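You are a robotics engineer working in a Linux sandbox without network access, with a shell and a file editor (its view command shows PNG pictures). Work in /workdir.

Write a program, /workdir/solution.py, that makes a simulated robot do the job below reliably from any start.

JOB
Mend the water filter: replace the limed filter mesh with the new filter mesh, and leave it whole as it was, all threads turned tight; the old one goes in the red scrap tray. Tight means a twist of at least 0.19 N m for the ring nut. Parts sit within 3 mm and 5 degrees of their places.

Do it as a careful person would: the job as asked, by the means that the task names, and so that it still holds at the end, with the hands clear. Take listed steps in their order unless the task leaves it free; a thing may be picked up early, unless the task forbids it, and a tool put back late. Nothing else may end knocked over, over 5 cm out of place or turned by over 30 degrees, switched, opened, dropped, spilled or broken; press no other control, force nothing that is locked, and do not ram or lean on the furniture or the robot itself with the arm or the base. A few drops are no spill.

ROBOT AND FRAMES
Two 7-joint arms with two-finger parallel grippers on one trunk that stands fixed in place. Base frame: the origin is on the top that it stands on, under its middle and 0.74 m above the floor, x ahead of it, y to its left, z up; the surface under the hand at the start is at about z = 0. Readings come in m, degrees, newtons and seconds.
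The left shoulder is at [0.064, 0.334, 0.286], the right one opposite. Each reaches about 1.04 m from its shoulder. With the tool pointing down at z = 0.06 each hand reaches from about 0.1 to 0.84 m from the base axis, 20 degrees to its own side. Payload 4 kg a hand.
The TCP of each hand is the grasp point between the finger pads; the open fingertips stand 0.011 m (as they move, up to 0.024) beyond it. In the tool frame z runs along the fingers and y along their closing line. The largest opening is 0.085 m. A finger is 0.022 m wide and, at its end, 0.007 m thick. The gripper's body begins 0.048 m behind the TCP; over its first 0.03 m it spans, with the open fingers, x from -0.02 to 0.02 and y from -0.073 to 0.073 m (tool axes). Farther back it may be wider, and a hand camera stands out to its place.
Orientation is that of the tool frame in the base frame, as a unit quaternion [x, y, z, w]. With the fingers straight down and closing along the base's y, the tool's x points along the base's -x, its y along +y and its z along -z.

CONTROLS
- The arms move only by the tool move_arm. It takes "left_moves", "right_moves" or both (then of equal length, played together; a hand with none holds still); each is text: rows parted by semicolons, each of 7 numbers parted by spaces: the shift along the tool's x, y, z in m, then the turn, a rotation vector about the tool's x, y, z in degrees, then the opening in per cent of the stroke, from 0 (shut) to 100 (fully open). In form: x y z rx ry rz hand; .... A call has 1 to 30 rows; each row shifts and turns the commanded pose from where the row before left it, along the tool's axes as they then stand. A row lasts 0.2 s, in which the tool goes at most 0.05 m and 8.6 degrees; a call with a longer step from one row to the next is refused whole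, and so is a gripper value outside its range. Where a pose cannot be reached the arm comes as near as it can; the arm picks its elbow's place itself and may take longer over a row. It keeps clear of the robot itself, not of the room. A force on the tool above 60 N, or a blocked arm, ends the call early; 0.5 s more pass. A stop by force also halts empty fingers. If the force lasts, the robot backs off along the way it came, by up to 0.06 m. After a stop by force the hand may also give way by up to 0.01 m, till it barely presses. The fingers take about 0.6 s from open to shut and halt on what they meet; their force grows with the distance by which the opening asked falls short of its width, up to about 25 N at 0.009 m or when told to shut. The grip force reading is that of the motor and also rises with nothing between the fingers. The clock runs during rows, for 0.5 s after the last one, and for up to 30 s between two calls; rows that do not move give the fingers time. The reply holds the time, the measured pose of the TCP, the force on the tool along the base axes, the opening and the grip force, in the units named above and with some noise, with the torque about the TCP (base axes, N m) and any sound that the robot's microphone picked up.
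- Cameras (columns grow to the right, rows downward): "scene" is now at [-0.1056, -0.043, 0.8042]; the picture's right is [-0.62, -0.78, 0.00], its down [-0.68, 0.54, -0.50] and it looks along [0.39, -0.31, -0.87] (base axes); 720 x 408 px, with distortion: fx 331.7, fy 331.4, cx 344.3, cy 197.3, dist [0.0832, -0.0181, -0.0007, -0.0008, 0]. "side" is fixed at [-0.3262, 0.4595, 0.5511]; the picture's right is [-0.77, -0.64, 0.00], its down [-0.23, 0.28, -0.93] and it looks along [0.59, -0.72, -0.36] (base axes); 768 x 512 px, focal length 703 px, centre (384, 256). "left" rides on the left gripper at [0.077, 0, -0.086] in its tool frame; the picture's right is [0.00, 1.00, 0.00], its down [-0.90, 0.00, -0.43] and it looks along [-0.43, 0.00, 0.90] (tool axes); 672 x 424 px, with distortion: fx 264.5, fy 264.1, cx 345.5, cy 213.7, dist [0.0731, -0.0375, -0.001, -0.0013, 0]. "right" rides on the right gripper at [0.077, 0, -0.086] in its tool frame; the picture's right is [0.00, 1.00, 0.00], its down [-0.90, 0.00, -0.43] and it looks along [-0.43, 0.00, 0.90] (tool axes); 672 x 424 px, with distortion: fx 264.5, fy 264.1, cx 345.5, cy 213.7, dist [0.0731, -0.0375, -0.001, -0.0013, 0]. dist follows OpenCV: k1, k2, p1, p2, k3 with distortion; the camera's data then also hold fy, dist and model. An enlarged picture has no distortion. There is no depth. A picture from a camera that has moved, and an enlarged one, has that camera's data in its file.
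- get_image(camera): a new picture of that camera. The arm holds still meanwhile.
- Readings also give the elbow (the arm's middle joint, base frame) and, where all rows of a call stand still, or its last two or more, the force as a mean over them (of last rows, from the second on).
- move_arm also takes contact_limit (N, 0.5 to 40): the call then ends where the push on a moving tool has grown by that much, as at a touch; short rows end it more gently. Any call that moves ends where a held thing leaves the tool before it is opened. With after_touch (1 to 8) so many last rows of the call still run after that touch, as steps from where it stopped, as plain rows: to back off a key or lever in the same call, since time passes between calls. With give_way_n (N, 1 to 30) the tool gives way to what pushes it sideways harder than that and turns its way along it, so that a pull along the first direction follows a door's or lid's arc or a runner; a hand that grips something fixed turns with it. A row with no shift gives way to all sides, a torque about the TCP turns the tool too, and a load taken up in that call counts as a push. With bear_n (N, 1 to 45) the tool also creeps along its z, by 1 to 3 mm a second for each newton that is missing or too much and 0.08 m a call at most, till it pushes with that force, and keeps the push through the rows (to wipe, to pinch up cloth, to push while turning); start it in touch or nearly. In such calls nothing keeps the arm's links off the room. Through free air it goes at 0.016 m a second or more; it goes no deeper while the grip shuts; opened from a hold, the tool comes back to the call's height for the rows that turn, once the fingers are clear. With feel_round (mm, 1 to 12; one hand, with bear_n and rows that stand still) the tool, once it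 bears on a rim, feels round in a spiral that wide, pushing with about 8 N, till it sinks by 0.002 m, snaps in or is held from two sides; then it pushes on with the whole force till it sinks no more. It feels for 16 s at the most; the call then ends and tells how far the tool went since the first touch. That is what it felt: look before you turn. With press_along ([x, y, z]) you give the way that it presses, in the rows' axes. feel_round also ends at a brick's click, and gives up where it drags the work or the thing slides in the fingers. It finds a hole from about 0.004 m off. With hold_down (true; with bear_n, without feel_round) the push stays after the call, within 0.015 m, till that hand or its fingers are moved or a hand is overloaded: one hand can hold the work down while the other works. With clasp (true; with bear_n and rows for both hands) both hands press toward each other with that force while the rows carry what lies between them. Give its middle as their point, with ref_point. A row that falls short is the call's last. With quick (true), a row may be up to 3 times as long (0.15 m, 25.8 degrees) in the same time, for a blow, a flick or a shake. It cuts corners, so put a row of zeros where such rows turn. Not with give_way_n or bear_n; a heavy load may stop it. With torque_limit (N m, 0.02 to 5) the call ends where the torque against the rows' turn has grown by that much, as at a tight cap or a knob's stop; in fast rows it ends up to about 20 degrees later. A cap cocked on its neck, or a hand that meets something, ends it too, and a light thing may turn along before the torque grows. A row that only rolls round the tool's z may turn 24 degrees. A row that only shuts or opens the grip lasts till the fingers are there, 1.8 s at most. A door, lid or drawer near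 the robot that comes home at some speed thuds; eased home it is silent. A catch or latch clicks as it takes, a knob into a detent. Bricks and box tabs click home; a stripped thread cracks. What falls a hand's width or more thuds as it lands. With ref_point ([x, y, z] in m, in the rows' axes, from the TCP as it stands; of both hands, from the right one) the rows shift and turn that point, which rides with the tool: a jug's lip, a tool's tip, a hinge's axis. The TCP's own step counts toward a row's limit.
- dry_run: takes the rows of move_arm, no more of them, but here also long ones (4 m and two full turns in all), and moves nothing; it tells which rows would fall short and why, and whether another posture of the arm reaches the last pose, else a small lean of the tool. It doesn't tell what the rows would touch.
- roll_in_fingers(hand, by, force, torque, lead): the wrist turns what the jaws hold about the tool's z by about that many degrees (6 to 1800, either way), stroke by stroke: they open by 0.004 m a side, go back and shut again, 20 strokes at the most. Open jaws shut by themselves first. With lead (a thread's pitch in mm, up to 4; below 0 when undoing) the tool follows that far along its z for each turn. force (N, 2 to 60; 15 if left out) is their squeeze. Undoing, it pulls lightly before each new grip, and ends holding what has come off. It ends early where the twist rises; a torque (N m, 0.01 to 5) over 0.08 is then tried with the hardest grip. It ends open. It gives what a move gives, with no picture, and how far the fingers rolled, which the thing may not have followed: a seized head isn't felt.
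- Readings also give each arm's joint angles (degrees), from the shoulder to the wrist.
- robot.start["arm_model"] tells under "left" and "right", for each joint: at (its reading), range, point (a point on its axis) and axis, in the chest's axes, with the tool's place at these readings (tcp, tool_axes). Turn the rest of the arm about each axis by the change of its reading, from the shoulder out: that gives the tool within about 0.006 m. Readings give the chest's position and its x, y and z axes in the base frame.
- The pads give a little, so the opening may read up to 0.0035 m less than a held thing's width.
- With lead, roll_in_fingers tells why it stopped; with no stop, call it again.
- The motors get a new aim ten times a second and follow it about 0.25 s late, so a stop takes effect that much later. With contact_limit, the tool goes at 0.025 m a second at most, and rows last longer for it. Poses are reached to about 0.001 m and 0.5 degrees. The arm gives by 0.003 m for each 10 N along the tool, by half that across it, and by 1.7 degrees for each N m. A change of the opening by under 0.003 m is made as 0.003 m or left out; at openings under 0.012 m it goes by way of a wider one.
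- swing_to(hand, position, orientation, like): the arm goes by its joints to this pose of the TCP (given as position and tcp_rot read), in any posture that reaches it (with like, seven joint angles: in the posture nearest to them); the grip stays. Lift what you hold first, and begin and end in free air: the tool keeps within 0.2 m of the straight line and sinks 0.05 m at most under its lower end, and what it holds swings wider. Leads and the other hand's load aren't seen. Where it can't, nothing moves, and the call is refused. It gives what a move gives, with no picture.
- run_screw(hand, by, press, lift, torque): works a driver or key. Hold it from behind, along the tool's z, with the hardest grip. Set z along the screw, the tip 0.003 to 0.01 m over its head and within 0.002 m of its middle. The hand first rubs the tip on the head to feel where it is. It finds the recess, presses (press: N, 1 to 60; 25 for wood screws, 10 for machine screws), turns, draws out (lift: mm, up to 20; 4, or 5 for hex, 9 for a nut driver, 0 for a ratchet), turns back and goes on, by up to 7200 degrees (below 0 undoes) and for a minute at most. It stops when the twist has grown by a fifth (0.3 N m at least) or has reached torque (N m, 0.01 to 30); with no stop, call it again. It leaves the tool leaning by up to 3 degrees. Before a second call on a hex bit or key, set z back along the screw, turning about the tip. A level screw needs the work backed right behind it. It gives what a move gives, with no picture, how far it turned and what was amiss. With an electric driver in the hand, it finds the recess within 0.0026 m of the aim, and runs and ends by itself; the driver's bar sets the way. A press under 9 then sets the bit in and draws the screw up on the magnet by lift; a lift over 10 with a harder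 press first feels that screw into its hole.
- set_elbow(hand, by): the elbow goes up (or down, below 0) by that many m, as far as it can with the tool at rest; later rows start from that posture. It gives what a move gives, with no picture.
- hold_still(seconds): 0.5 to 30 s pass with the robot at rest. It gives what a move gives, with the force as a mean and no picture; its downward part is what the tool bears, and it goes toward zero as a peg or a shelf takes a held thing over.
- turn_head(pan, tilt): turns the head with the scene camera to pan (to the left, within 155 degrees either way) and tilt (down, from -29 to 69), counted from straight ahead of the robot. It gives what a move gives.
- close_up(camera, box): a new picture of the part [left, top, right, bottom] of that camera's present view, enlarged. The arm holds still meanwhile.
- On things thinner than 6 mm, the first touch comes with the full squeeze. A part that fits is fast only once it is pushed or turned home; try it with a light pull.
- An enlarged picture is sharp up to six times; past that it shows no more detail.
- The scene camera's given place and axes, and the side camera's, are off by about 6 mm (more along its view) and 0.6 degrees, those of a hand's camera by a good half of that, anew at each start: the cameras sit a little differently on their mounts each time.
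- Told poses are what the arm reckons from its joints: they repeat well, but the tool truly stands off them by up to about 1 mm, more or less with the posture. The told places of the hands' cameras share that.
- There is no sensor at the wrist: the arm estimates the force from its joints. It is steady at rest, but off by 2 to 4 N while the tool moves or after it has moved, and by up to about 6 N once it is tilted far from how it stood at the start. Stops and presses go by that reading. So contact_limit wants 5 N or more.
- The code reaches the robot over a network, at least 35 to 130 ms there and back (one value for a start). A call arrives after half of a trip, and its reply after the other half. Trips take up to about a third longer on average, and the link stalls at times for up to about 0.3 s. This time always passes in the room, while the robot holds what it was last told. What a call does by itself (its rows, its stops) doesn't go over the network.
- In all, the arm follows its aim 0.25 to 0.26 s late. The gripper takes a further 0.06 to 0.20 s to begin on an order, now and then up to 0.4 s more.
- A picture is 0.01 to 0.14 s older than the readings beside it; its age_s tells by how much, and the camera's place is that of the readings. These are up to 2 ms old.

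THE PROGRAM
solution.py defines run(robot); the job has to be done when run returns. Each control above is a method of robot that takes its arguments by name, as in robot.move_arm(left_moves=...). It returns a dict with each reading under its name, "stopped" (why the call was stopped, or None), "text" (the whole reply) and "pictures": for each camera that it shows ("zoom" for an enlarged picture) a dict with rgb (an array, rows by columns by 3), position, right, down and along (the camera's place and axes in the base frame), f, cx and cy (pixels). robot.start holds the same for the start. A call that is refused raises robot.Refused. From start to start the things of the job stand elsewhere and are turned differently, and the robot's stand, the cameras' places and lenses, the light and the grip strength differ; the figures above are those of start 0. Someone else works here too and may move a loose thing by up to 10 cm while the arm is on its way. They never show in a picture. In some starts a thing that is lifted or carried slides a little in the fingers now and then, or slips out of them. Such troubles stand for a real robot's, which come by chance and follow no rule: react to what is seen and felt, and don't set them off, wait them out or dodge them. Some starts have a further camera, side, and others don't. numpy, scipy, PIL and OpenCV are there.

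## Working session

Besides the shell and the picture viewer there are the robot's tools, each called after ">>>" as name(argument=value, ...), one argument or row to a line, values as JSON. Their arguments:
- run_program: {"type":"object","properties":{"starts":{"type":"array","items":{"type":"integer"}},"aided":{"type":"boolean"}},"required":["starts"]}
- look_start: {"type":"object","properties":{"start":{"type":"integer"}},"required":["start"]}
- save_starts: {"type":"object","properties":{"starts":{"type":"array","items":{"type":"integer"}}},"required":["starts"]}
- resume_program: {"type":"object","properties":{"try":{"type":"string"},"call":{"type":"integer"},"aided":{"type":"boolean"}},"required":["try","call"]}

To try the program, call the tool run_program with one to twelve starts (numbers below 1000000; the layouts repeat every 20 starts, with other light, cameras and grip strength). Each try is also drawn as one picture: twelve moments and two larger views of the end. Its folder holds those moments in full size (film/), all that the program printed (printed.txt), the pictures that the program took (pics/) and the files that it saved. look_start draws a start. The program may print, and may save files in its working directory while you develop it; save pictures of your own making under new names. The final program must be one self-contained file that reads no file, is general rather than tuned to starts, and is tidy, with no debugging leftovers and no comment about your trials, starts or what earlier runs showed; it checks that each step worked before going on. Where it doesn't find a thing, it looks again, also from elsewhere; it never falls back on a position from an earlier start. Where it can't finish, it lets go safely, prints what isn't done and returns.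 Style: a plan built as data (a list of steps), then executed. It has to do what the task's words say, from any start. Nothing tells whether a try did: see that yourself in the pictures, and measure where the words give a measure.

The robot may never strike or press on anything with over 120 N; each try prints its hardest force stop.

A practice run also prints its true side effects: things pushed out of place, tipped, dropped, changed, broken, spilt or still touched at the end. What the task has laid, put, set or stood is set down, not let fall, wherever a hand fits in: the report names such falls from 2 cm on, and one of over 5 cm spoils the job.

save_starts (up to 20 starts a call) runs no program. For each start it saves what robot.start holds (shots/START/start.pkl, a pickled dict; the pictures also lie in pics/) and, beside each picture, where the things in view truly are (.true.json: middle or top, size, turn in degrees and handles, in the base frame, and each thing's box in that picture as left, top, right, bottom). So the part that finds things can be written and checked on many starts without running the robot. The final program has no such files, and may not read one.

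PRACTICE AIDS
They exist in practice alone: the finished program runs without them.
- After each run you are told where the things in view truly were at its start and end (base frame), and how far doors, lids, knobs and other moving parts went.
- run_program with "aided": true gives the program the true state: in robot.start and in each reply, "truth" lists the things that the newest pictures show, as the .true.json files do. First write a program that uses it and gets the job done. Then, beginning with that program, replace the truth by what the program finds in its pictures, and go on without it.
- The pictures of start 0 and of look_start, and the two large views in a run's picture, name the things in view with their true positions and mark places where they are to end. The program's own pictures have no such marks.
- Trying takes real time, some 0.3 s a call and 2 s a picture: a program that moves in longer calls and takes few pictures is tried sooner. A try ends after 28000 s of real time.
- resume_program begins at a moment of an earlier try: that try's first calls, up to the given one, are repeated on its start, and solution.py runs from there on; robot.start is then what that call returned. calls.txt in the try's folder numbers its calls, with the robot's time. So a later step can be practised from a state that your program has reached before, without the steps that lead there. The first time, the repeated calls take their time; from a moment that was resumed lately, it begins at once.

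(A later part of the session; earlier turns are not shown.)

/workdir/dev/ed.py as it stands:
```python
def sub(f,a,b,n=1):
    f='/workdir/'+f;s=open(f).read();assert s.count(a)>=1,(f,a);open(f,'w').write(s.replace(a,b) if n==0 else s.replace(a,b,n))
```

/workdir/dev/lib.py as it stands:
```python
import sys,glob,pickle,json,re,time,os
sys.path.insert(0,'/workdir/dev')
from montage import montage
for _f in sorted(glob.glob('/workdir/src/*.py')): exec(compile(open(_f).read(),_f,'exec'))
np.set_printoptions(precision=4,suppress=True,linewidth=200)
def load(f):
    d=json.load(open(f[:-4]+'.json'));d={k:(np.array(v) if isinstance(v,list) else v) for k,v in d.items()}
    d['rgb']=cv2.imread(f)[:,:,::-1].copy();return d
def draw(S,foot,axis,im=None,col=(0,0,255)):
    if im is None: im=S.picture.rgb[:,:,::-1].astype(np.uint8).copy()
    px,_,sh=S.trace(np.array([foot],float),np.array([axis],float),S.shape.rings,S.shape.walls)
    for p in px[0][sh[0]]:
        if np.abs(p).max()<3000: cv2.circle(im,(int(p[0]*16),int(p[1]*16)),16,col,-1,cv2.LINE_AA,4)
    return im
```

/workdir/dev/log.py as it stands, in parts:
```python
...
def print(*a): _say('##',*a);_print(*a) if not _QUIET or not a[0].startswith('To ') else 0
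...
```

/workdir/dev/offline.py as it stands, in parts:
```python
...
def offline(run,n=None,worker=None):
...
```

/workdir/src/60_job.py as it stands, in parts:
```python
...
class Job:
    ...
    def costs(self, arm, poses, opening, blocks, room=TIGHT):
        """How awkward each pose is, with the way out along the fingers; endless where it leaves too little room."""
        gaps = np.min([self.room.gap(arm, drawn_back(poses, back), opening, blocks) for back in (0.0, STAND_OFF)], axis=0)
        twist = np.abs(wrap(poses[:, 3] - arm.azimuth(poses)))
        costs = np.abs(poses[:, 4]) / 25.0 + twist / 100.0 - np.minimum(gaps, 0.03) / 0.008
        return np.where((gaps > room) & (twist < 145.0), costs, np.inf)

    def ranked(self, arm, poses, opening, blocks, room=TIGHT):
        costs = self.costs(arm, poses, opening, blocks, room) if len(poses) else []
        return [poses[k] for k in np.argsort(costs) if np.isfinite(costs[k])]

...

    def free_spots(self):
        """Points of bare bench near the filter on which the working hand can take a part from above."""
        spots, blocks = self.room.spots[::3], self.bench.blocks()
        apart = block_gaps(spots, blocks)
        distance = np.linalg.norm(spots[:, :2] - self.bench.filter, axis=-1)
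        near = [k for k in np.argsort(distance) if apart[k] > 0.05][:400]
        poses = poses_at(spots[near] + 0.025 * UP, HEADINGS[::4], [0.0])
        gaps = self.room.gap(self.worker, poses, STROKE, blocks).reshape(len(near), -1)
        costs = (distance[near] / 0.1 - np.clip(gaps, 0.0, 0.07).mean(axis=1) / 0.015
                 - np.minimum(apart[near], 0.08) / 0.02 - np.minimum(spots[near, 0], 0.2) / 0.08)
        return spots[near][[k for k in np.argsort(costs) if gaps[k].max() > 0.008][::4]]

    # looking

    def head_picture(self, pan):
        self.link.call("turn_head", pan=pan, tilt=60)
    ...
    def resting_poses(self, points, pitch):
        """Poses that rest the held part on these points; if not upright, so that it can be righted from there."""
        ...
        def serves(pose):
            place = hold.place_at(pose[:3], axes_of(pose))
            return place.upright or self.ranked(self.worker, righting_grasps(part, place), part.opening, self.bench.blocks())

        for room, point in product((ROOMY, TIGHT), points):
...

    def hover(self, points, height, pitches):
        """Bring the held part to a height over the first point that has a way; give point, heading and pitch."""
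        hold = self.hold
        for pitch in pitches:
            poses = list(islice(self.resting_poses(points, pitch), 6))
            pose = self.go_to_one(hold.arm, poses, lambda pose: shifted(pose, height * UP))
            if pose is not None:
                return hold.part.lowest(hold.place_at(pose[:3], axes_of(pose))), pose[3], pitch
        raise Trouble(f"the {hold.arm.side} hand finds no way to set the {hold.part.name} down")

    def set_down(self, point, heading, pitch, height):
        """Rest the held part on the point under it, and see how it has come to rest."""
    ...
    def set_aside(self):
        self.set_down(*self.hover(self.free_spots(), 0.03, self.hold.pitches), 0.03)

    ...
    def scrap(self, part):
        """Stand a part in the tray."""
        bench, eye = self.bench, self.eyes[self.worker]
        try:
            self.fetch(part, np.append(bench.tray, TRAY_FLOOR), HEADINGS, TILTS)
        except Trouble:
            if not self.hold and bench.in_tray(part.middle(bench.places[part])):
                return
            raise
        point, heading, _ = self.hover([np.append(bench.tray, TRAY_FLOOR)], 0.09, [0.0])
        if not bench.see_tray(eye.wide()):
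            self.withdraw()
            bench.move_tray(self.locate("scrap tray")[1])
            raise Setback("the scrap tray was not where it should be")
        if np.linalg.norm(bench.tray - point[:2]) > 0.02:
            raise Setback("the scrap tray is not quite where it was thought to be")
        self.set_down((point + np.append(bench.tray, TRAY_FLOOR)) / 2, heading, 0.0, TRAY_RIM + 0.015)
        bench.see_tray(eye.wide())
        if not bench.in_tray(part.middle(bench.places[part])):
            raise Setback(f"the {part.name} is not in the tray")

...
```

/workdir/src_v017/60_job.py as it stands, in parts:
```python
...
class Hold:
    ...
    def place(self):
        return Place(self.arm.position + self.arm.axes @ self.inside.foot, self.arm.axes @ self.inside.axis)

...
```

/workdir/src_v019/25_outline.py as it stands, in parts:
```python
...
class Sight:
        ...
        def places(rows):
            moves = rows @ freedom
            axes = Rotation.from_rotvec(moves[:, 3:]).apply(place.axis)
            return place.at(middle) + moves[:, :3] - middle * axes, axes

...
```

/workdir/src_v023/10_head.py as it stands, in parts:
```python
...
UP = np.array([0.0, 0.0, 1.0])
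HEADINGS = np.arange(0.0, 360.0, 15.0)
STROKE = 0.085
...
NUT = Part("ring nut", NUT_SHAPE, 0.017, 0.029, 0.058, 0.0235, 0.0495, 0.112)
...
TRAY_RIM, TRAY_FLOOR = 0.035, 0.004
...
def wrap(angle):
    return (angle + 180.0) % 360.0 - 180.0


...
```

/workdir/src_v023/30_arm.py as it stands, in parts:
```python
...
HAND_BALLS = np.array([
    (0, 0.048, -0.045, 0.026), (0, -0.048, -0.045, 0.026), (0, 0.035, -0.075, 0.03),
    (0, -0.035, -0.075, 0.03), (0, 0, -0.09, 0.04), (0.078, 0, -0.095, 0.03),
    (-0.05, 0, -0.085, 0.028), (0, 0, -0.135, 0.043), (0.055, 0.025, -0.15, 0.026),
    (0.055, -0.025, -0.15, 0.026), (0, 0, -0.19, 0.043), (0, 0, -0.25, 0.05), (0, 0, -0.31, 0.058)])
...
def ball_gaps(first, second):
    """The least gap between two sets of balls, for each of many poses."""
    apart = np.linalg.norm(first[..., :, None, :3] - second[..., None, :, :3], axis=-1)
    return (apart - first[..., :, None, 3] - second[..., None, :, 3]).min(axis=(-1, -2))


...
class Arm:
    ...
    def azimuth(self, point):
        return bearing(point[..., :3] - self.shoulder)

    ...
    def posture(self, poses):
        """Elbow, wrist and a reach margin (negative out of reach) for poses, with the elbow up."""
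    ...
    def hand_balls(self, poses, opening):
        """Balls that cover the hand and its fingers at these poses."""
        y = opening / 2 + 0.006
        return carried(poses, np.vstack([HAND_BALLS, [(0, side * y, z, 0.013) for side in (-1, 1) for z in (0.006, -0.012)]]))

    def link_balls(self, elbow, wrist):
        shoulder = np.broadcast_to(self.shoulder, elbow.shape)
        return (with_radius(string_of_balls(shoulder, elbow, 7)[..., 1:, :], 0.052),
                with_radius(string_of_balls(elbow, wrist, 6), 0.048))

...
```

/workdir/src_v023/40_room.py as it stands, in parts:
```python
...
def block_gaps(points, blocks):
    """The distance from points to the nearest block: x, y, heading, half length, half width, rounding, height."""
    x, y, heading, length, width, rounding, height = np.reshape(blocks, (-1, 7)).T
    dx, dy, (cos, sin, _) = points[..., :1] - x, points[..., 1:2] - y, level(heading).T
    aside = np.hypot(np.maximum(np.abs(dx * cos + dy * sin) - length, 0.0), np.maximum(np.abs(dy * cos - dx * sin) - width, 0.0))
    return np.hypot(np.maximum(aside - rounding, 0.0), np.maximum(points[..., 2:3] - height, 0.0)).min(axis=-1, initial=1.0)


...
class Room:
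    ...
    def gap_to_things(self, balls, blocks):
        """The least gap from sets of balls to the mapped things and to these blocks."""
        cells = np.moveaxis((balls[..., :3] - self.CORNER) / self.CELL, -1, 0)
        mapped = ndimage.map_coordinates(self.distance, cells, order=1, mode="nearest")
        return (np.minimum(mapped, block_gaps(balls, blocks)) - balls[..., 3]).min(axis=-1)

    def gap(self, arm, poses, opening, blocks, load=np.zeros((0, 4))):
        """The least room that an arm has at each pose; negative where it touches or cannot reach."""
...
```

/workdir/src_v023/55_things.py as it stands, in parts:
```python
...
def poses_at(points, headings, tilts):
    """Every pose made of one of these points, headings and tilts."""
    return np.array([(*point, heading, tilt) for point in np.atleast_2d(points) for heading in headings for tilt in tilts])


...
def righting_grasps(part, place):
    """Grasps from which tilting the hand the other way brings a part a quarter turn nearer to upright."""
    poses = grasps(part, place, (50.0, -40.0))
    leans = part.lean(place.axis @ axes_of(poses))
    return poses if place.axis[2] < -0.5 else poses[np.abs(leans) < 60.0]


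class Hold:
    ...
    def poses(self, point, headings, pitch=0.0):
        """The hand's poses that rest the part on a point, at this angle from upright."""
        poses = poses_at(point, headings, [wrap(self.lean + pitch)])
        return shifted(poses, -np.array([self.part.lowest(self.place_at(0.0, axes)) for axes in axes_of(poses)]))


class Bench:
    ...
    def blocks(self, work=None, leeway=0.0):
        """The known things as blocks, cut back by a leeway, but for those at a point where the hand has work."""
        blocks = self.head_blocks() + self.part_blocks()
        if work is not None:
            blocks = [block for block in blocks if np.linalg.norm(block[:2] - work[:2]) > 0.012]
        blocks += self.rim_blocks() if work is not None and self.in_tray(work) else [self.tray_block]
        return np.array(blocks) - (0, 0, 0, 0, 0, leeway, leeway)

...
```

```bash
cd /workdir && cat > dev/t28.py <<'EOF'
exec(open('dev/offline.py').read())
job,e,L=offline('023_start45',153)
h=job.hold;arm=h.arm;room=job.room
pts=job.free_spots()
def parts(poses,opening,blocks):
    elbow,wrist,reach=arm.posture(poses);ua,fa=arm.link_balls(elbow,wrist);hand=arm.hand_balls(poses,opening)
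    above=(hand[...,:len(HAND_BALLS),2]-hand[...,:len(HAND_BALLS),3]).min(axis=-1)
    return np.array([poses[:,3],3e3*reach,1e3*above,1e3*room.gap_to_things(hand,blocks),1e3*room.gap_to_things(np.concatenate([ua,fa],-2),blocks),1e3*ball_gaps(np.concatenate([hand,ua,fa],-2),room.rest_of_robot[arm]),1e3*ball_gaps(hand,arm.column),1e3*ball_gaps(hand,ua),wrap(poses[:,3]-arm.azimuth(poses))]).round().astype(int)
print(pts[:,:2].round(2).tolist())
for p in pts[[0,5,8]]:
    ps=h.poses(p,HEADINGS,-90.);print(p);print(parts(ps,NUT.opening,job.bench.blocks(p)))
for tilt in(50,-40):
  ok=[]
  for p in room.spots[::3]:
    ps=poses_at(p+.035*UP,HEADINGS,[tilt]);ok.append(np.isfinite(job.costs(arm,ps,NUT.opening,job.bench.blocks(p))))
  ok=np.array(ok);print(tilt,len(ok),ok.any(1).sum(),ok.sum(0))
  if tilt==50: a=ok
both=a&ok;print(both.any(1).sum(),room.spots[::3][both.any(1)][:,:2].round(2).tolist()[:60])
EOF
python3 dev/t28.py 2>&1 | cut -c1-700 | head -60
```

```text
[[0.23, 0.07], [0.24, 0.09], [0.25, 0.05], [0.27, 0.05], [0.28, 0.05], [0.37, -0.21], [0.07, -0.14], [0.36, -0.17], [0.51, -0.22], [0.34, -0.15], [0.4, -0.2], [0.26, 0.15], [0.41, -0.2], [0.04, -0.17], [0.28, 0.02], [0.45, -0.19], [0.27, 0.02], [0.33, -0.17], [0.35, -0.22], [0.05, -0.13], [0.02, -0.16], [0.28, 0.17], [0.49, -0.24], [0.06, -0.19], [0.54, -0.19], [0.06, -0.1], [0.04, -0.11], [0.03, -0.11], [0.01, -0.21], [-0.02, -0.15], [-0.02, -0.21]]
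[0.23 0.07 0.  ]
[[    0    15    30    45    60    75    90   105   120   135   150   165   180   195   210   225   240   255   270   285   300   315   330   345]
 [  -36  -113   -60   -36   -31   -40   -59   -84  -114   -96   -69   -47   -34   -32   -47   -86   -80   -69  -295  -704 -1105  -981  -431  -153]
 [   25    25    25    25    25    25    25    25    25    25    25    25    25    25    25    25    25    25    25    25    25    25    25    25]
 [   26    21    13    14     5    -8   -10    -1     0   -52   -63   -63   -63   -63   -63   -63   -52    10    61    76    67    54    42    32]
 [   36    75    73   108   110    93    90    69    11   -41   -53   -53   -53   -53   -53   -53   -42    10    32   -57   -37    75    37    33]
 [  -11   -58    -9    33    63    66    90   104   117   133   144   156   168   180   172   160   147   136   126   109    94   -57   -52   -25]
 [  150   176   189   203   211   221   234   247   259   252   239   226   215   206   195   181   171   113    49   -11   -50   -32    23    86]
 [   99   139   169   190   201   204   204   200   197   199   203   204   204   195   179   155   116    70    10   -58   -98   -90   -17    45]
 [   59    75    90   105   119   134   148   163   177  -169  -154  -140  -125  -111   -96   -81   -66   -50   -35   -19    -3    12    28    44]]
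[ 0.37 -0.21  0.  ]
[[   0   15   30   45   60   75   90  105  120  135  150  165  180  195  210  225  240  255  270  285  300  315  330  345]
 [ 133  175  158  -16 -166 -287 -377 -431 -449 -430 -375 -285 -163  -12  162  175  130  -36 -170 -257 -287 -256 -168  -33]
 [  25   25   25   25   25   25   25   25   25   25   25   25   25   25   25   25   25   25   25   25   25   25   25   25]
 [ -10  -10  -10  -10    2   12   19   23   31   41   52   48   36  -21  -63  -63  -63  -63  -53   -4   11    7    5    2]
 [ 124  123  124  126   96   94   74   59   24   -7  -34  -53  -55  -53  -53  -53  -53  -53  -43   22   83   85   83   97]
 [  14  -29  -24    8   43   84   77   54   49   58   86  123  151  159  169  177  181  184  187  189  161  121  107   75]
 [ 417  483  501  516  524  534  547  559  572  559  546  534  524  516  501  482  416  352  297  258  245  259  298  353]
 [ 204  204  204  179  164  155  138  127  123  127  138  155  164  181  204  204  204  200  184  166  160  166  185  200]
 [  61   77   92  106  121  136  151  165 -180 -165 -151 -136 -121 -106  -91  -76  -61  -46  -31  -15    0   16   31   46]]
[ 0.51 -0.22  0.  ]
[[   0   15   30   45   60   75   90  105  120  135  150  165  180  195  210  225  240  255  270  285  300  315  330  345]
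 [  85  229   32 -156 -326 -470 -584 -663 -705 -710 -676 -606 -500 -363 -198  -14  182  125  -28 -135 -193 -200 -154  -58]
 [  25   25   25   25   25   25   25   25   25   25   25   25   25   25   25   25   25   25   25   25   25   25   25   25]
 [  41   53   63   74   86   62   44   70   77   38   -2  -28  -36  -34  -63  -63  -63  -63  -63  -63  -63  -38    7   30]
 [ 114  132  125   94   85   55   23  -11  -42  -57  -57  -57  -57  -57  -57  -53  -53  -53  -53  -53  -53   -4   37   84]
 [ 103   88   97   78   67   54   52   50   70  103  142  181  199  201  202  202  200  198  194  190  183  171  160  147]
 [ 458  523  581  594  607  615  627  639  652  655  642  629  618  608  598  583  538  473  413  365  337  334  357  400]
 [ 204  204  204  217  212  209  190  176  167  166  173  187  204  211  216  204  204  204  204  203  196  195  201  204]
 [  52   67   82   97  112  127  141  156  171 -174 -160 -145 -130 -115 -101  -86  -70  -55  -40  -25   -9    6   21   36]]
50 1191 471 [120  69  26   8   0   0   0   0   0  11  23  31  32  30   7   0  10  31  77  96  92  88  91 112]
-40 1191 702 [ 99  95  80  88 135 170 159 167 165 146  85 126 107  91  69  62  46  44  62  65  37  50  73  94]
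6 [[0.43, 0.64], [0.44, 0.65], [0.45, 0.63], [0.45, 0.66], [0.46, 0.66], [0.47, 0.66]]
```

```bash
cd /workdir && cat > dev/t29.py <<'EOF'
exec(open('dev/offline.py').read())
runs={}
for f in sorted(glob.glob('runs/02[0-3]_start*/log.pkl')): runs[int(f.split('start')[1].split('/')[0])%20]=f.split('/')[1]
for k in sorted(runs):
    job,e,L=offline(runs[k],75);job.hold=None
    job.bench.places.pop(NUT,None)
    spots=job.room.spots[::7];blocks=job.bench.blocks();spots=spots[block_gaps(spots,blocks)>.05]
    ok={}
    for arm in job.arms:
        for tilt in(50,-40):
            ps=poses_at(spots+.035*UP,HEADINGS,[tilt])
            ok[arm,tilt]=np.concatenate([np.isfinite(job.costs(arm,q,NUT.opening,blocks,.005)) for q in np.array_split(ps,20)]).reshape(len(spots),-1)
    w=job.worker;out=[]
    for t,o in((50,-40),(-40,50)):
        for arms in([w],job.arms):
            back=np.any([ok[a,o]|np.roll(ok[a,t],12,axis=1) for a in arms],axis=0)
            good=(ok[w,t]&back).any(1);out.append('%d (%.2f)'%(good.sum(),np.linalg.norm(spots[good,:2]-job.bench.filter,axis=1).min(initial=9)))
    print(k,runs[k],len(spots),out,flush=True)
EOF
time python3 dev/t29.py 2>&1 | cut -c1-200
```

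```text
0 022_start40 553 ['4 (0.76)', '38 (0.24)', '41 (0.36)', '76 (0.15)']
1 023_start41 602 ['18 (0.19)', '47 (0.14)', '101 (0.14)', '147 (0.13)']
2 022_start42 636 ['41 (0.13)', '77 (0.13)', '154 (0.13)', '187 (0.13)']
3 022_start43 661 ['40 (0.14)', '91 (0.14)', '128 (0.12)', '185 (0.11)']
4 022_start44 584 ['4 (0.30)', '27 (0.17)', '120 (0.22)', '163 (0.13)']
5 023_start45 494 ['1 (0.80)', '31 (0.21)', '9 (0.41)', '42 (0.25)']
6 022_start46 629 ['4 (0.28)', '53 (0.20)', '83 (0.23)', '134 (0.16)']
7 022_start47 655 ['43 (0.13)', '98 (0.13)', '152 (0.13)', '215 (0.13)']
8 022_start48 539 ['2 (0.74)', '14 (0.27)', '9 (0.33)', '48 (0.13)']
9 022_start49 657 ['6 (0.39)', '55 (0.20)', '132 (0.14)', '183 (0.13)']
10 023_start70 675 ['6 (0.12)', '11 (0.12)', '24 (0.12)', '72 (0.11)']
11 022_start51 638 ['40 (0.16)', '72 (0.16)', '168 (0.13)', '199 (0.13)']
12 023_start52 517 ['0 (9.00)', '12 (0.33)', '0 (9.00)', '31 (0.13)']
13 023_start53 608 ['25 (0.16)', '52 (0.12)', '148 (0.13)', '192 (0.12)']
14 023_start54 530 ['0 (9.00)', '23 (0.33)', '31 (0.17)', '76 (0.12)']
15 023_start55 624 ['0 (9.00)', '49 (0.20)', '10 (0.42)', '73 (0.18)']
16 023_start56 553 ['3 (0.74)', '16 (0.27)', '14 (0.27)', '40 (0.20)']
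17 023_start57 604 ['46 (0.16)', '81 (0.16)', '122 (0.15)', '172 (0.15)']
18 023_start58 493 ['0 (9.00)', '29 (0.19)', '28 (0.27)', '74 (0.19)']
19 023_start59 561 ['0 (9.00)', '40 (0.17)', '44 (0.28)', '82 (0.19)']
real	3m1.847s
user	2m58.959s
sys	0m2.727s
```

```bash
cd /workdir && cat dev/ed.py && python3 - <<'EOF'
exec(open('dev/ed.py').read())
f='src/60_job.py'
sub(f,'''    def free_spots(self):
        """Points of bare bench near the filter on which the working hand can take a part from above."""
        spots, blocks = self.room.spots[::3], self.bench.blocks()
        apart = block_gaps(spots, blocks)
        distance = np.linalg.norm(spots[:, :2] - self.bench.filter, axis=-1)
        near = [k for k in np.argsort(distance) if apart[k] > 0.05][:400]
        poses = poses_at(spots[near] + 0.025 * UP, HEADINGS[::4], [0.0])
        gaps = self.room.gap(self.worker, poses, STROKE, blocks).reshape(len(near), -1)
        costs = (distance[near] / 0.1 - np.clip(gaps, 0.0, 0.07).mean(axis=1) / 0.015
                 - np.minimum(apart[near], 0.08) / 0.02 - np.minimum(spots[near, 0], 0.2) / 0.08)
        return spots[near][[k for k in np.argsort(costs) if gaps[k].max() > 0.008][::4]]
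''','''    def free_spots(self):
        """Points of bare bench with room for a part, the nearest to the filter first."""
        spots = self.room.spots[::3]
        spots = spots[block_gaps(spots, self.bench.blocks()) > 0.05]
        return spots[np.argsort(np.linalg.norm(spots[:, :2] - self.bench.filter, axis=-1))]

    def handy_spots(self):
        """Free spots near the filter on which the working hand can take a part from above, the best first."""
        spots, blocks = self.free_spots()[:400], self.bench.blocks()
        poses = poses_at(spots + 0.025 * UP, HEADINGS[::4], [0.0])
        gaps = self.room.gap(self.worker, poses, STROKE, blocks).reshape(len(spots), -1)
        costs = (np.linalg.norm(spots[:, :2] - self.bench.filter, axis=-1) / 0.1 - np.clip(gaps, 0.0, 0.07).mean(axis=1) / 0.015
                 - np.minimum(block_gaps(spots, blocks), 0.08) / 0.02 - np.minimum(spots[:, 0], 0.2) / 0.08)
        return spots[[k for k in np.argsort(costs) if gaps[k].max() > 0.008][::4]]
''')
sub(f,'''            return place.upright or self.ranked(self.worker, righting_grasps(part, place), part.opening, self.bench.blocks())
''','''            return place.upright or any(self.ranked(arm, righting_grasps(part, place), part.opening, self.bench.blocks(), room)
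                                        for arm in self.arms)
''')
sub(f,'''    def hover(self, points, height, pitches):
        """Bring the held part to a height over the first point that has a way; give point, heading and pitch."""
        hold = self.hold
        for pitch in pitches:
''','''    def hover(self, height, pitches, *choices):
        """Bring the held part to a height over the first of these points that has a way; give point, heading and pitch."""
        hold = self.hold
        for pitch, points in product(pitches, choices):
''')
sub(f,"self.set_down(*self.hover(self.free_spots(), 0.03, self.hold.pitches), 0.03)","self.set_down(*self.hover(0.03, self.hold.pitches, self.handy_spots(), self.free_spots()[::3]), 0.03)")
sub(f,"self.hover([np.append(bench.tray, TRAY_FLOOR)], 0.09, [0.0])","self.hover(0.09, [0.0], [np.append(bench.tray, TRAY_FLOOR)])")
EOF
cat > dev/t28.py <<'EOF'
exec(open('dev/offline.py').read())
job,e,L=offline('023_start45',153)
h=job.hold;print(h.inside,h.lean,h.pitches)
for pts in job.handy_spots(),job.free_spots()[::3]:
  t=time.time();print(len(pts),pts[:12,:2].round(2).tolist())
  print([p.round(2).tolist() for p in islice(job.resting_poses(pts,-90.),6)],time.time()-t)
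EOF
python3 dev/t28.py
```

```text
def sub(f,a,b,n=1):
    f='/workdir/'+f;s=open(f).read();assert s.count(a)>=1,(f,a);open(f,'w').write(s.replace(a,b) if n==0 else s.replace(a,b,n))
Place(foot=array([-0.0021,  0.    ,  0.0106]), axis=array([0.6408, 0.    , 0.7677])) 140.14905589935054 [np.float64(-90.0), 180.0]
31 [[0.23, 0.07], [0.24, 0.09], [0.25, 0.05], [0.27, 0.05], [0.28, 0.05], [0.37, -0.21], [0.07, -0.14], [0.36, -0.17], [0.51, -0.22], [0.34, -0.15], [0.4, -0.2], [0.26, 0.15]]
[[0.43, -0.19, 0.04, 0.0, 50.15], [0.47, -0.24, 0.04, 0.0, 50.15], [0.48, -0.24, 0.04, 15.0, 50.15]] 0.43552684783935547
393 [[0.32, -0.09], [0.33, -0.11], [0.33, -0.14], [0.09, -0.12], [0.34, -0.12], [0.29, 0.01], [0.33, -0.17], [0.08, -0.13], [0.35, -0.13], [0.33, -0.02], [0.32, 0.0], [0.09, -0.18]]
[[0.42, -0.22, 0.04, 0.0, 50.15], [0.43, -0.22, 0.04, 0.0, 50.15], [0.46, -0.2, 0.04, 0.0, 50.15], [0.45, -0.25, 0.04, 0.0, 50.15], [0.47, -0.21, 0.04, 0.0, 50.15], [0.45, -0.28, 0.04, 345.0, 50.15]] 3.1336023807525635
```

```bash
cd /workdir && cat src/*.py dev/log.py > solution.py && python3 -c "import ast;ast.parse(open('solution.py').read())" && rm -rf src_v024 && cp -r src src_v024
```

```text
(no output)
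```

>>> run_program(
  starts=[45,60,61,62,63,64,65,66,67,68,69,71],
  aided=true,
)

```text
start 45: the program ran to its end; ended at 793 s after 272 calls; force stops 1, the hardest at 69 N; side effects: wj wf head was pushed out of place; picture: runs/024_start45/film.png
truly, at the start (base frame, m): new filter mesh middle [0.195, 0.149, 0.027], turned 26.0 degrees; filter bowl middle [0.215, -0.1, 0.079], turned -90.0 degrees; ring nut middle [0.215, -0.1, 0.052], turned -90.0 degrees; limed filter mesh middle [0.215, -0.1, 0.07], turned -90.0 degrees; red scrap tray top [0.23, -0.29, 0.004], turned -90.0 degrees; leaflet middle [0.47, 0.112, 0.133], turned -86.0 degrees; filter head middle [0.215, -0.1, 0.032], turned -90.0 degrees
truly, at the end (base frame, m): new filter mesh middle [0.195, 0.149, 0.027], turned 26.0 degrees; filter bowl middle [0.505, -0.463, 0.02], turned 168.0 degrees; ring nut middle [0.23, 0.059, 0.009], turned 161.0 degrees; limed filter mesh middle [0.407, -0.168, 0.062], turned 154.0 degrees; red scrap tray top [0.225, -0.29, 0.004], turned -88.0 degrees; leaflet middle [0.47, 0.112, 0.133], turned -86.0 degrees; filter head middle [0.407, -0.168, 0.024], turned 160.0 degrees; scrap tray middle [0.225, -0.29, 0.018], turned -88.0 degrees
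Stopped: the filter bowl cannot be found. Not done: lift off the bowl and put it aside; put the limed mesh in the scrap tray; fit the new mesh; fit the bowl; put the ring nut on; tighten the ring nut; draw the hands clear.

start 60: the program ran to its end; ended at 548 s after 172 calls; force stops 0; side effects: none; picture: runs/024_start60/film.png
truly, at the start (base frame, m): new filter mesh middle [0.35, -0.174, 0.027], turned -91.0 degrees; filter bowl middle [0.215, -0.2, 0.079], turned -90.0 degrees; ring nut middle [0.215, -0.2, 0.052], turned -90.0 degrees; limed filter mesh middle [0.215, -0.2, 0.07], turned -90.0 degrees; red scrap tray top [0.23, -0.39, 0.004], turned -90.0 degrees; leaflet middle [0.501, 0.066, 0.133], turned -84.0 degrees; scrap tray middle [0.23, -0.39, 0.018], turned -90.0 degrees; filter head middle [0.215, -0.2, 0.032], turned -90.0 degrees
truly, at the end (base frame, m): new filter mesh middle [0.215, -0.2, 0.07], turned -59.0 degrees; filter bowl middle [0.215, -0.2, 0.079], turned -91.0 degrees; ring nut middle [0.215, -0.2, 0.052], turned 146.0 degrees; limed filter mesh middle [0.229, -0.39, 0.031], turned -90.0 degrees; red scrap tray top [0.23, -0.39, 0.004], turned -90.0 degrees; leaflet middle [0.501, 0.066, 0.133], turned -84.0 degrees; scrap tray middle [0.23, -0.39, 0.018], turned -90.0 degrees; filter head middle [0.215, -0.2, 0.032], turned -90.0 degrees; parts bin middle [0.665, 0.44, 0.035], turned -91.0 degrees
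The filter is mended.

start 61: the program ran to its end; ended at 540 s after 173 calls; force stops 0; side effects: none; picture: runs/024_start61/film.png
truly, at the start (base frame, m): new filter mesh middle [0.243, 0.177, 0.027], turned -146.0 degrees; filter bowl middle [0.215, -0.1, 0.079], turned -90.0 degrees; ring nut middle [0.215, -0.1, 0.052], turned -90.0 degrees; limed filter mesh middle [0.215, -0.1, 0.07], turned -90.0 degrees; red scrap tray top [0.23, -0.29, 0.004], turned -90.0 degrees; leaflet middle [0.576, 0.14, 0.133], turned -108.0 degrees; scrap tray middle [0.23, -0.29, 0.018], turned -90.0 degrees; filter head middle [0.215, -0.1, 0.032], turned -90.0 degrees
truly, at the end (base frame, m): new filter mesh middle [0.215, -0.1, 0.07], turned -170.0 degrees; filter bowl middle [0.215, -0.1, 0.079], turned -85.0 degrees; ring nut middle [0.215, -0.1, 0.052], turned 151.0 degrees; limed filter mesh middle [0.228, -0.294, 0.031], turned -45.0 degrees; red scrap tray top [0.23, -0.29, 0.004], turned -90.0 degrees; leaflet middle [0.576, 0.14, 0.133], turned -108.0 degrees; scrap tray middle [0.23, -0.29, 0.018], turned -90.0 degrees; flange nut middle [0.615, 0.517, 0.009], turned -93.0 degrees
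The filter is mended.

start 62: the program did not end by itself; ended at 151 s after 33 calls; force stops 0; side effects: none; picture: runs/024_start62/film.png
truly, at the start (base frame, m): new filter mesh middle [0.292, 0.05, 0.027], turned -5.0 degrees; filter bowl middle [0.215, -0.2, 0.079], turned -90.0 degrees; ring nut middle [0.215, -0.2, 0.052], turned -90.0 degrees; limed filter mesh middle [0.215, -0.2, 0.07], turned -90.0 degrees; red scrap tray top [0.23, -0.39, 0.004], turned -90.0 degrees; leaflet middle [0.598, 0.04, 0.133], turned -95.0 degrees; scrap tray middle [0.23, -0.39, 0.018], turned -90.0 degrees
truly, at the end (base frame, m): new filter mesh middle [0.292, 0.05, 0.027], turned -5.0 degrees; filter bowl middle [0.215, -0.2, 0.079], turned -90.0 degrees; ring nut middle [0.215, -0.2, 0.057], turned 149.0 degrees; limed filter mesh middle [0.214, -0.2, 0.07], turned -90.0 degrees; red scrap tray top [0.23, -0.39, 0.004], turned -90.0 degrees; filter head middle [0.215, -0.2, 0.032], turned -90.0 degrees; scrap tray middle [0.23, -0.39, 0.018], turned -90.0 degrees; leaflet middle [0.598, 0.04, 0.133], turned -95.0 degrees

start 63: the program ran to its end; ended at 547 s after 187 calls; force stops 0; side effects: none; picture: runs/024_start63/film.png
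truly, at the start (base frame, m): new filter mesh middle [0.304, 0.323, 0.027], turned -108.0 degrees; filter bowl middle [0.215, -0.15, 0.079], turned -90.0 degrees; ring nut middle [0.215, -0.15, 0.052], turned -90.0 degrees; limed filter mesh middle [0.215, -0.15, 0.07], turned -90.0 degrees; red scrap tray top [0.23, -0.34, 0.004], turned -90.0 degrees; leaflet middle [0.626, 0.132, 0.133], turned -94.0 degrees; scrap tray middle [0.23, -0.34, 0.018], turned -90.0 degrees; filter head middle [0.215, -0.15, 0.032], turned -90.0 degrees
truly, at the end (base frame, m): new filter mesh middle [0.215, -0.15, 0.07], turned -179.0 degrees; filter bowl middle [0.215, -0.15, 0.079], turned -89.0 degrees; ring nut middle [0.215, -0.15, 0.052], turned 151.0 degrees; limed filter mesh middle [0.234, -0.339, 0.031], turned -44.0 degrees; red scrap tray top [0.23, -0.34, 0.004], turned -90.0 degrees; leaflet middle [0.626, 0.132, 0.133], turned -94.0 degrees; scrap tray middle [0.23, -0.34, 0.018], turned -90.0 degrees; filter head middle [0.215, -0.15, 0.032], turned -90.0 degrees; flange nut middle [0.665, 0.466, 0.009], turned -84.0 degrees
The filter is mended.

start 64: the program ran to its end; ended at 563 s after 175 calls; force stops 0; side effects: none; picture: runs/024_start64/film.png
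truly, at the start (base frame, m): new filter mesh middle [0.095, -0.095, 0.027], turned -156.0 degrees; filter bowl middle [0.165, -0.2, 0.079], turned -90.0 degrees; ring nut middle [0.165, -0.2, 0.052], turned -90.0 degrees; limed filter mesh middle [0.165, -0.2, 0.07], turned -90.0 degrees; red scrap tray top [0.18, -0.39, 0.004], turned -90.0 degrees; leaflet middle [0.51, 0.026, 0.133], turned -101.0 degrees; scrap tray middle [0.18, -0.39, 0.018], turned -90.0 degrees; filter head middle [0.165, -0.2, 0.032], turned -90.0 degrees
truly, at the end (base frame, m): new filter mesh middle [0.165, -0.2, 0.07], turned -42.0 degrees; filter bowl middle [0.165, -0.2, 0.079], turned -102.0 degrees; ring nut middle [0.165, -0.2, 0.052], turned 107.0 degrees; limed filter mesh middle [0.179, -0.394, 0.031], turned -149.0 degrees; red scrap tray top [0.18, -0.39, 0.004], turned -90.0 degrees; parts bin middle [0.615, 0.44, 0.035], turned -91.0 degrees; leaflet middle [0.51, 0.026, 0.133], turned -101.0 degrees; flange nut middle [0.615, 0.464, 0.009], turned -93.0 degrees; scrap tray middle [0.18, -0.39, 0.018], turned -90.0 degrees; filter head middle [0.165, -0.2, 0.032], turned -89.0 degrees; hex bolt middle [0.568, 0.549, 0.01], turned -83.0 degrees
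The filter is mended.

start 65: the program ran to its end; ended at 541 s after 183 calls; force stops 0; side effects: none; picture: runs/024_start65/film.png
truly, at the start (base frame, m): new filter mesh middle [0.195, 0.149, 0.027], turned 26.0 degrees; filter bowl middle [0.215, -0.1, 0.079], turned -90.0 degrees; ring nut middle [0.215, -0.1, 0.052], turned -90.0 degrees; limed filter mesh middle [0.215, -0.1, 0.07], turned -90.0 degrees; red scrap tray top [0.23, -0.29, 0.004], turned -90.0 degrees; leaflet middle [0.47, 0.112, 0.133], turned -86.0 degrees; filter head middle [0.215, -0.1, 0.032], turned -90.0 degrees; scrap tray middle [0.23, -0.29, 0.018], turned -90.0 degrees
truly, at the end (base frame, m): new filter mesh middle [0.215, -0.1, 0.07], turned -89.0 degrees; filter bowl middle [0.215, -0.1, 0.079], turned -87.0 degrees; ring nut middle [0.215, -0.1, 0.052], turned 152.0 degrees; limed filter mesh middle [0.233, -0.288, 0.031], turned -50.0 degrees; red scrap tray top [0.23, -0.29, 0.004], turned -90.0 degrees; leaflet middle [0.47, 0.112, 0.133], turned -86.0 degrees; scrap tray middle [0.23, -0.29, 0.018], turned -90.0 degrees
The filter is mended.

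start 66: the program ran to its end; ended at 323 s after 93 calls; force stops 0; side effects: none; picture: runs/024_start66/film.png
truly, at the start (base frame, m): new filter mesh middle [0.272, 0.135, 0.027], turned -127.0 degrees; filter bowl middle [0.215, -0.25, 0.079], turned -90.0 degrees; ring nut middle [0.215, -0.25, 0.052], turned -90.0 degrees; limed filter mesh middle [0.215, -0.25, 0.07], turned -90.0 degrees; red scrap tray top [0.23, -0.44, 0.004], turned -90.0 degrees; leaflet middle [0.559, 0.091, 0.133], turned -102.0 degrees; scrap tray middle [0.23, -0.44, 0.018], turned -90.0 degrees; filter head middle [0.215, -0.25, 0.032], turned -90.0 degrees
truly, at the end (base frame, m): new filter mesh middle [0.272, 0.135, 0.027], turned -127.0 degrees; filter bowl middle [0.351, -0.19, 0.033], turned -74.0 degrees; ring nut middle [0.26, -0.079, 0.009], turned 165.0 degrees; limed filter mesh middle [0.211, 0.04, 0.027], turned -14.0 degrees; red scrap tray top [0.23, -0.44, 0.004], turned -90.0 degrees; leaflet middle [0.559, 0.091, 0.133], turned -102.0 degrees; filter head middle [0.215, -0.25, 0.032], turned -90.0 degrees; scrap tray middle [0.23, -0.44, 0.018], turned -90.0 degrees; parts bin middle [0.665, 0.39, 0.035], turned -91.0 degrees; flange nut middle [0.665, 0.366, 0.009], turned -84.0 degrees; flange nut middle [0.666, 0.413, 0.009], turned -93.0 degrees; hex bolt middle [0.619, 0.499, 0.01], turned -83.0 degrees
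Stopped: the left hand finds no way to set the limed filter mesh down. Not done: put the limed mesh in the scrap tray; fit the new mesh; fit the bowl; put the ring nut on; tighten the ring nut; draw the hands clear.

start 67: the program ran to its end; ended at 552 s after 176 calls; force stops 0; side effects: none; picture: runs/024_start67/film.png
truly, at the start (base frame, m): new filter mesh middle [0.111, -0.073, 0.027], turned -113.0 degrees; filter bowl middle [0.215, -0.15, 0.079], turned -90.0 degrees; ring nut middle [0.215, -0.15, 0.052], turned -90.0 degrees; limed filter mesh middle [0.215, -0.15, 0.07], turned -90.0 degrees; red scrap tray top [0.23, -0.34, 0.004], turned -90.0 degrees; leaflet middle [0.647, 0.125, 0.133], turned -81.0 degrees; filter head middle [0.215, -0.15, 0.032], turned -90.0 degrees; scrap tray middle [0.23, -0.34, 0.018], turned -90.0 degrees
truly, at the end (base frame, m): new filter mesh middle [0.215, -0.151, 0.07], turned -109.0 degrees; filter bowl middle [0.215, -0.15, 0.079], turned -89.0 degrees; ring nut middle [0.215, -0.15, 0.052], turned 151.0 degrees; limed filter mesh middle [0.229, -0.34, 0.031], turned -45.0 degrees; red scrap tray top [0.23, -0.34, 0.004], turned -90.0 degrees; scrap tray middle [0.23, -0.34, 0.018], turned -90.0 degrees; leaflet middle [0.647, 0.125, 0.133], turned -81.0 degrees; filter head middle [0.215, -0.15, 0.032], turned -89.0 degrees
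The filter is mended.

start 68: the program ran to its end; ended at 482 s after 172 calls; force stops 0; side effects: none; picture: runs/024_start68/film.png
truly, at the start (base frame, m): new filter mesh middle [0.056, 0.108, 0.027], turned 95.0 degrees; filter bowl middle [0.165, -0.1, 0.079], turned -90.0 degrees; ring nut middle [0.165, -0.1, 0.052], turned -90.0 degrees; limed filter mesh middle [0.165, -0.1, 0.07], turned -90.0 degrees; red scrap tray top [0.18, -0.29, 0.004], turned -90.0 degrees; leaflet middle [0.477, 0.083, 0.133], turned -72.0 degrees; scrap tray middle [0.18, -0.29, 0.018], turned -90.0 degrees
truly, at the end (base frame, m): new filter mesh middle [0.165, -0.1, 0.07], turned 78.0 degrees; filter bowl middle [0.165, -0.1, 0.079], turned -104.0 degrees; ring nut middle [0.165, -0.1, 0.052], turned 151.0 degrees; limed filter mesh middle [0.175, -0.29, 0.031], turned -44.0 degrees; red scrap tray top [0.18, -0.29, 0.004], turned -90.0 degrees; leaflet middle [0.477, 0.083, 0.133], turned -72.0 degrees; scrap tray middle [0.18, -0.29, 0.018], turned -90.0 degrees; parts bin middle [0.615, 0.54, 0.035], turned -91.0 degrees
The filter is mended.

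start 69: the program ran to its end; ended at 531 s after 172 calls; force stops 0; side effects: none; picture: runs/024_start69/film.png
truly, at the start (base frame, m): new filter mesh middle [0.262, 0.029, 0.027], turned 56.0 degrees; filter bowl middle [0.215, -0.2, 0.079], turned -90.0 degrees; ring nut middle [0.215, -0.2, 0.052], turned -90.0 degrees; limed filter mesh middle [0.215, -0.2, 0.07], turned -90.0 degrees; red scrap tray top [0.23, -0.39, 0.004], turned -90.0 degrees; leaflet middle [0.637, 0.1, 0.133], turned -104.0 degrees; scrap tray middle [0.23, -0.39, 0.018], turned -90.0 degrees
truly, at the end (base frame, m): new filter mesh middle [0.215, -0.2, 0.07], turned 42.0 degrees; filter bowl middle [0.215, -0.2, 0.079], turned -74.0 degrees; ring nut middle [0.215, -0.2, 0.052], turned 150.0 degrees; limed filter mesh middle [0.23, -0.387, 0.031], turned -90.0 degrees; red scrap tray top [0.23, -0.39, 0.004], turned -90.0 degrees; scrap tray middle [0.23, -0.39, 0.018], turned -90.0 degrees; flange nut middle [0.615, 0.417, 0.009], turned -93.0 degrees; filter head middle [0.215, -0.2, 0.032], turned -90.0 degrees; leaflet middle [0.637, 0.1, 0.133], turned -104.0 degrees; parts bin middle [0.665, 0.44, 0.035], turned -91.0 degrees
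The filter is mended.

start 71: the program ran to its end; ended at 664 s after 221 calls; force stops 0; side effects: none; picture: runs/024_start71/film.png
truly, at the start (base frame, m): new filter mesh middle [0.151, 0.099, 0.027], turned -46.0 degrees; filter bowl middle [0.215, -0.2, 0.079], turned -90.0 degrees; ring nut middle [0.215, -0.2, 0.052], turned -90.0 degrees; limed filter mesh middle [0.215, -0.2, 0.07], turned -90.0 degrees; red scrap tray top [0.23, -0.39, 0.004], turned -90.0 degrees; leaflet middle [0.598, -0.012, 0.133], turned -105.0 degrees; scrap tray middle [0.23, -0.39, 0.018], turned -90.0 degrees
truly, at the end (base frame, m): new filter mesh middle [0.215, -0.2, 0.07], turned -44.0 degrees; filter bowl middle [0.215, -0.2, 0.079], turned -146.0 degrees; ring nut middle [0.215, -0.2, 0.052], turned 149.0 degrees; limed filter mesh middle [0.231, -0.391, 0.031], turned -90.0 degrees; red scrap tray top [0.23, -0.39, 0.004], turned -90.0 degrees; scrap tray middle [0.23, -0.39, 0.018], turned -90.0 degrees; filter head middle [0.215, -0.2, 0.032], turned -90.0 degrees; parts bin middle [0.665, 0.44, 0.035], turned -91.0 degrees
The filter is mended.
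```

```bash
cd /workdir; head -n 60 runs/024_start45/log.txt | grep -v -e untangle -e calib | cut -c1-220; cat runs/024_start45/printed.txt
```

```text
   1     0 == move the hands out of the view
   5    15 == look over the bench
   7    16 == measure the filter
  23    66 tails 90.0 -90.0
  23    66 == unscrew the ring nut and put it aside
  27    74 look l ring nut [ 215. -100.   42.] shift [-0.   0.3 -1.2] err [-0.2 -0.1 -1.7] tilt 0/0 [0.45] cpu 0
  29   145 ['fingers rolled: -600.0'] [0, -1]
  35   162 stop roll_in_fingers it has come off its thread and is still held
  35   162 ['fingers rolled: -200.0'] [0, -1]
  37   162 ref  ring nut [0.5 0.3 1.7] l tilt -0 lean -0 w 58.0 err [-0.1 -0.3  0.4] tilt 0/0 [0.44, 0.44]
  43   178 hand ring nut [-1.   0.  28.3] slid [-0.5  0.   4.8] lean -0.7 err [-0.6  1.1  0.7] tilt 0/0 [0.74, 0.74]
  46   185 touch z 0.0287
  50   188 look l ring nut [230.  59.   0.] shift [ 0.4 -1.6 -0.4] err [ 0.1 -0.2 -0.5] tilt 0/0 [0.72, 0.32, 0.22] cpu 5
  50   188 == lift off the bowl and put it aside
  54   198   seal [0. 0.] [0.26]
  54   198 look l filter bowl [ 215. -100.   46.] shift [-0.2  0.7  0. ] err [-0.4 -0.7  0. ] tilt 0/0 [0.54] cpu 0
  61   208 ref  filter bowl [0.1 0.6 0.7] l tilt 0 lean 0 w 36.0 err [-0.   0.1 -0. ] tilt 0/1 [0.52, 0.52]
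  63   214 stop move_arm stopped in row 9 (left hand): the held thing left the tool; the commanded pose is now the measured one
  63   214 ['heard: thud'] 
  71   227 CHANGES [[352, -223], [389, -206], [207, -30], [297, -76]]
  93   286 SEARCH filter bowl [ 217. -109.   76.] err [-164.6  114.6   56.4] tilt 13/95 [0.11, 0.09, 0.23, 0.09, 0.12, 0.32, 0.1, 0.1, 0.1, 0.15, 0.15, 0.14, 0.36, 0.17, 0.15, 0.3, 0.18, 0.17, 0.32, 0.63] cpu 51
  93   286 ## To lift off the bowl and put it aside: the filter bowl slipped out of the fingers; going on from there.
 100   323 look r filter bowl [ 222. -125.   25.] shift [  7.5 -22.3 -19.3] err [-161.8  107.9   36.8] tilt 15/95 [0.33] cpu 0
 100   323 ## To lift off the bowl and put it aside: the filter bowl is not quite where it was thought to be; going on from there.
 104   326 look r filter bowl [ 222. -124.   26.] shift [0.2 0.6 1.2] err [-160.8  110.5   37.5] tilt 19/95 [0.35] cpu 0
 112   340 ## To lift off the bowl and put it aside: the fingers did not get the filter bowl; going on from there.
 119   355 look l filter bowl [ 222. -125.   17.] shift [-0.2 -0.5 -9.1] err [-162.1  103.4   29.9] tilt 8/95 [0.35] cpu 0
 119   355 ## To lift off the bowl and put it aside: the filter bowl is not quite where it was thought to be; going on from there.
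 123   358 look l filter bowl [ 222. -121.   17.] shift [-0.5  3.1 -0.5] err [-161.5  104.9   29.6] tilt 5/95 [0.35] cpu 0
 130   368 ref  filter bowl [-4.4  0.3 -7.9] l tilt -0 lean -4 w 43.2 err [-162.1  104.8   29.6] tilt 4/95 [0.24, 0.36]
 130   373 MOVED filter head [0.215, -0.1, 0.032] [0.215, -0.1, 0.133]
 132   378 MOVED filter head [0.215, -0.1, 0.132] [0.394, -0.188, 0.062]
 133   378 ## To lift off the bowl and put it aside: the left hand was stopped on its way; going on from there.
 134   380 MOVED filter head [0.394, -0.188, 0.062] [0.39, -0.193, 0.062]
 135   380 ## To lift off the bowl and put it aside: the left hand was stopped on its way; going on from there.
 136   382 MOVED filter head [0.39, -0.193, 0.062] [0.407, -0.168, 0.023]
 136   382 MOVED scrap tray [0.23, -0.29, 0.018] [0.225, -0.29, 0.018]
 136   382 stop move_arm stopped in row 5 (left hand): the force on the tool passed its limit at 69 N (the readings are from after the stop); the commanded pose is now the measured one
 144   395 CHANGES [[398, -142], [389, -177], [238, -57], [211, -147], [282, -231]]
 167   457 SEARCH filter bowl [234. -14.  92.] err [-271.   448.7   71.7] tilt 34/95 [0.1, 0.12, 0.15, 0.11, 0.09, 0.19, 0.21, 0.18, 0.12, 0.15, 0.16, 0.19, 0.09, 0.16, 0.17, 0.21, 0.14, 0.14, 0.17, 0.48] cpu 53
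 167   457 ## To lift off the bowl and put it aside: the filter bowl slipped out of the fingers; going on from there.
 175   490 CHANGES [[398, -142], [373, -169], [238, -57], [211, -147], [282, -231]]
 202   558 SEARCH filter bowl [234. -16.  94.] err [-270.6  447.    74. ] tilt 146/95 [0.15, 0.14, 0.13, 0.14, 0.17, 0.18, 0.17, 0.16, 0.12, 0.15, 0.12, 0.19, 0.1, 0.34, 0.3, 0.18, 0.37, 0.34, 0.22, 0.17, 0.2, 0.18, 0.51
 202   558 FAILED look_at [0.15, 0.14, 0.13, 0.14, 0.17, 0.18, 0.17, 0.16, 0.12, 0.15, 0.12, 0.19, 0.1, 0.34, 0.3, 0.18, 0.37, 0.34, 0.22, 0.17, 0.2, 0.18, 0.51] [([0.505, -0.463, 0.02], 95)]
 202   558 ## To lift off the bowl and put it aside: the filter bowl was not where it should be; going on from there.
 210   590 CHANGES [[398, -142], [389, -177], [238, -57], [207, -147], [282, -231]]
 236   663 SEARCH filter bowl [234. -18.  97.] err [-271.3  445.5   76.8] tilt 146/95 [0.14, 0.13, 0.13, 0.09, 0.09, 0.18, 0.17, 0.15, 0.12, 0.15, 0.16, 0.14, 0.09, 0.34, 0.29, 0.17, 0.39, 0.34, 0.22, 0.17, 0.18, 0.21, 0
 236   663 FAILED look_at [0.14, 0.13, 0.13, 0.09, 0.09, 0.18, 0.17, 0.15, 0.12, 0.15, 0.16, 0.14, 0.09, 0.34, 0.29, 0.17, 0.39, 0.34, 0.22, 0.17, 0.18, 0.21, 0.49] [([0.505, -0.463, 0.02], 95)]
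 236   663 ## To lift off the bowl and put it aside: the filter bowl was not where it should be; going on from there.
 244   696 CHANGES [[398, -146], [238, -57], [207, -147], [282, -231], [162, -251]]
 270   766 FAILED search [0.1, 0.12, 0.15, 0.12, 0.15, 0.15, 0.15, 0.15, 0.19, 0.02, 0.02, 0.11, 0.11, 0.3, 0.27, 0.17, 0.4, 0.38, 0.17, 0.15, 0.16, 0.18, 0.5] [([0.505, -0.463, 0.02], 95)]
 270   766 FAILED look_at [0.1, 0.12, 0.15, 0.12, 0.15, 0.15, 0.15, 0.15, 0.19, 0.02, 0.02, 0.11, 0.11, 0.3, 0.27, 0.17, 0.4, 0.38, 0.17, 0.15, 0.16, 0.18, 0.5] [([0.505, -0.463, 0.02], 95)]
 273   793 ## Stopped: the filter bowl cannot be found. Not done: lift off the bowl and put it aside; put the limed mesh in the scrap tray; fit the new mesh; fit the bowl; put the ring nut on; tighten the ring nut; draw 
 273   793 cpu 316.568298184
Stopped: the filter bowl cannot be found. Not done: lift off the bowl and put it aside; put the limed mesh in the scrap tray; fit the new mesh; fit the bowl; put the ring nut on; tighten the ring nut; draw the hands clear.
```

```bash
cd /workdir && ls -la runs/024_start62; cat runs/024_start62/printed.txt; tail -n 14 runs/024_start62/calls.txt; cat runs/024_start62/log.txt | cut -c1-200; echo; sed -n '/== put the limed/,$p' runs/024_start66/log.txt | cut -c1-260; free -m; df -h /workdir | tail -1
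```

```text
total 1500
drwxr-xr-x   4 agent agent    4096 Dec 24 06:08 .
drwxr-xr-x 107 agent agent    4096 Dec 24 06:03 ..
-rw-r--r--   1 agent agent     621 Jan  1  1970 calls.txt
drwxr-xr-x   2 agent agent    4096 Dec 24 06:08 film
-rw-r--r--   1 agent agent 1420309 Jan  1  1970 film.png
drwxr-xr-x   2 agent agent    4096 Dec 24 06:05 pics
-rw-r--r--   1 agent agent       0 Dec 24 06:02 printed.txt
-rw-r--r--   1 agent agent   91954 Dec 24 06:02 solution.py
20 58.6 s close_up
21 64.0 s dry_run
22 68.0 s move_arm
23 68.1 s close_up
24 73.4 s dry_run
25 75.0 s move_arm
26 76.0 s move_arm
27 76.1 s close_up
28 77.3 s move_arm
29 78.3 s move_arm
30 79.3 s move_arm
31 80.3 s move_arm
32 84.7 s move_arm
33 150.7 s roll_in_fingers

  73   264 == put the limed mesh in the scrap tray
  77   275   seal [ 0.5 -0. ] [0.71]
  77   275 look l limed filter mesh [ 214. -250.   43.] shift [-0.1  0.3  0. ] err [-0.9  0.2 -0. ] tilt 0/0 [0.84] cpu 0
  81   285 ref  limed filter mesh [-0.7  0.1  1.4] l tilt 15 lean 15 w 24.8 err [-0.8  0.2  0. ] tilt 0/0 [0.78, 0.78]
  86   296 hand limed filter mesh [-12.3   0.   43.1] slid [0.  0.  0.3] lean 14.8 err [-1.1 -0.4  0.1] tilt 0/0 [0.8, 0.8]
  87   302 touch z 0.0449
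  91   306 look l limed filter mesh [210.  39.   0.] shift [-0.4 -0.7 -0.1] err [-0.7 -0.7  0. ] tilt 0/0 [0.89, 0.27] cpu 3
  93   320 joints left True [ 56.  10.  67.  91. -10.  85.  12.] [420.  329.8 360.    0.    0. ]
  94   323 joints untangle left [ 56.  10.  67.  91. -10.  85.  12.] [ 9.  6. 11. 90. -1. 84.  2.] 3.7 s
  94   323 ## Stopped: the left hand finds no way to set the limed filter mesh down. Not done: put the limed mesh in the scrap tray; fit the new mesh; fit the bowl; put the ring nut on; tighten the ring nut; draw the hands clear.
  94   323 cpu 63.006135225
               total        used        free      shared  buff/cache   available
Mem:            3984         346        3342          13         523        3638
Swap:              0           0           0
/dev/vda        252G  6.3G   75G   8% /cat: runs/024_start62/log.txt: No such file or directory
```

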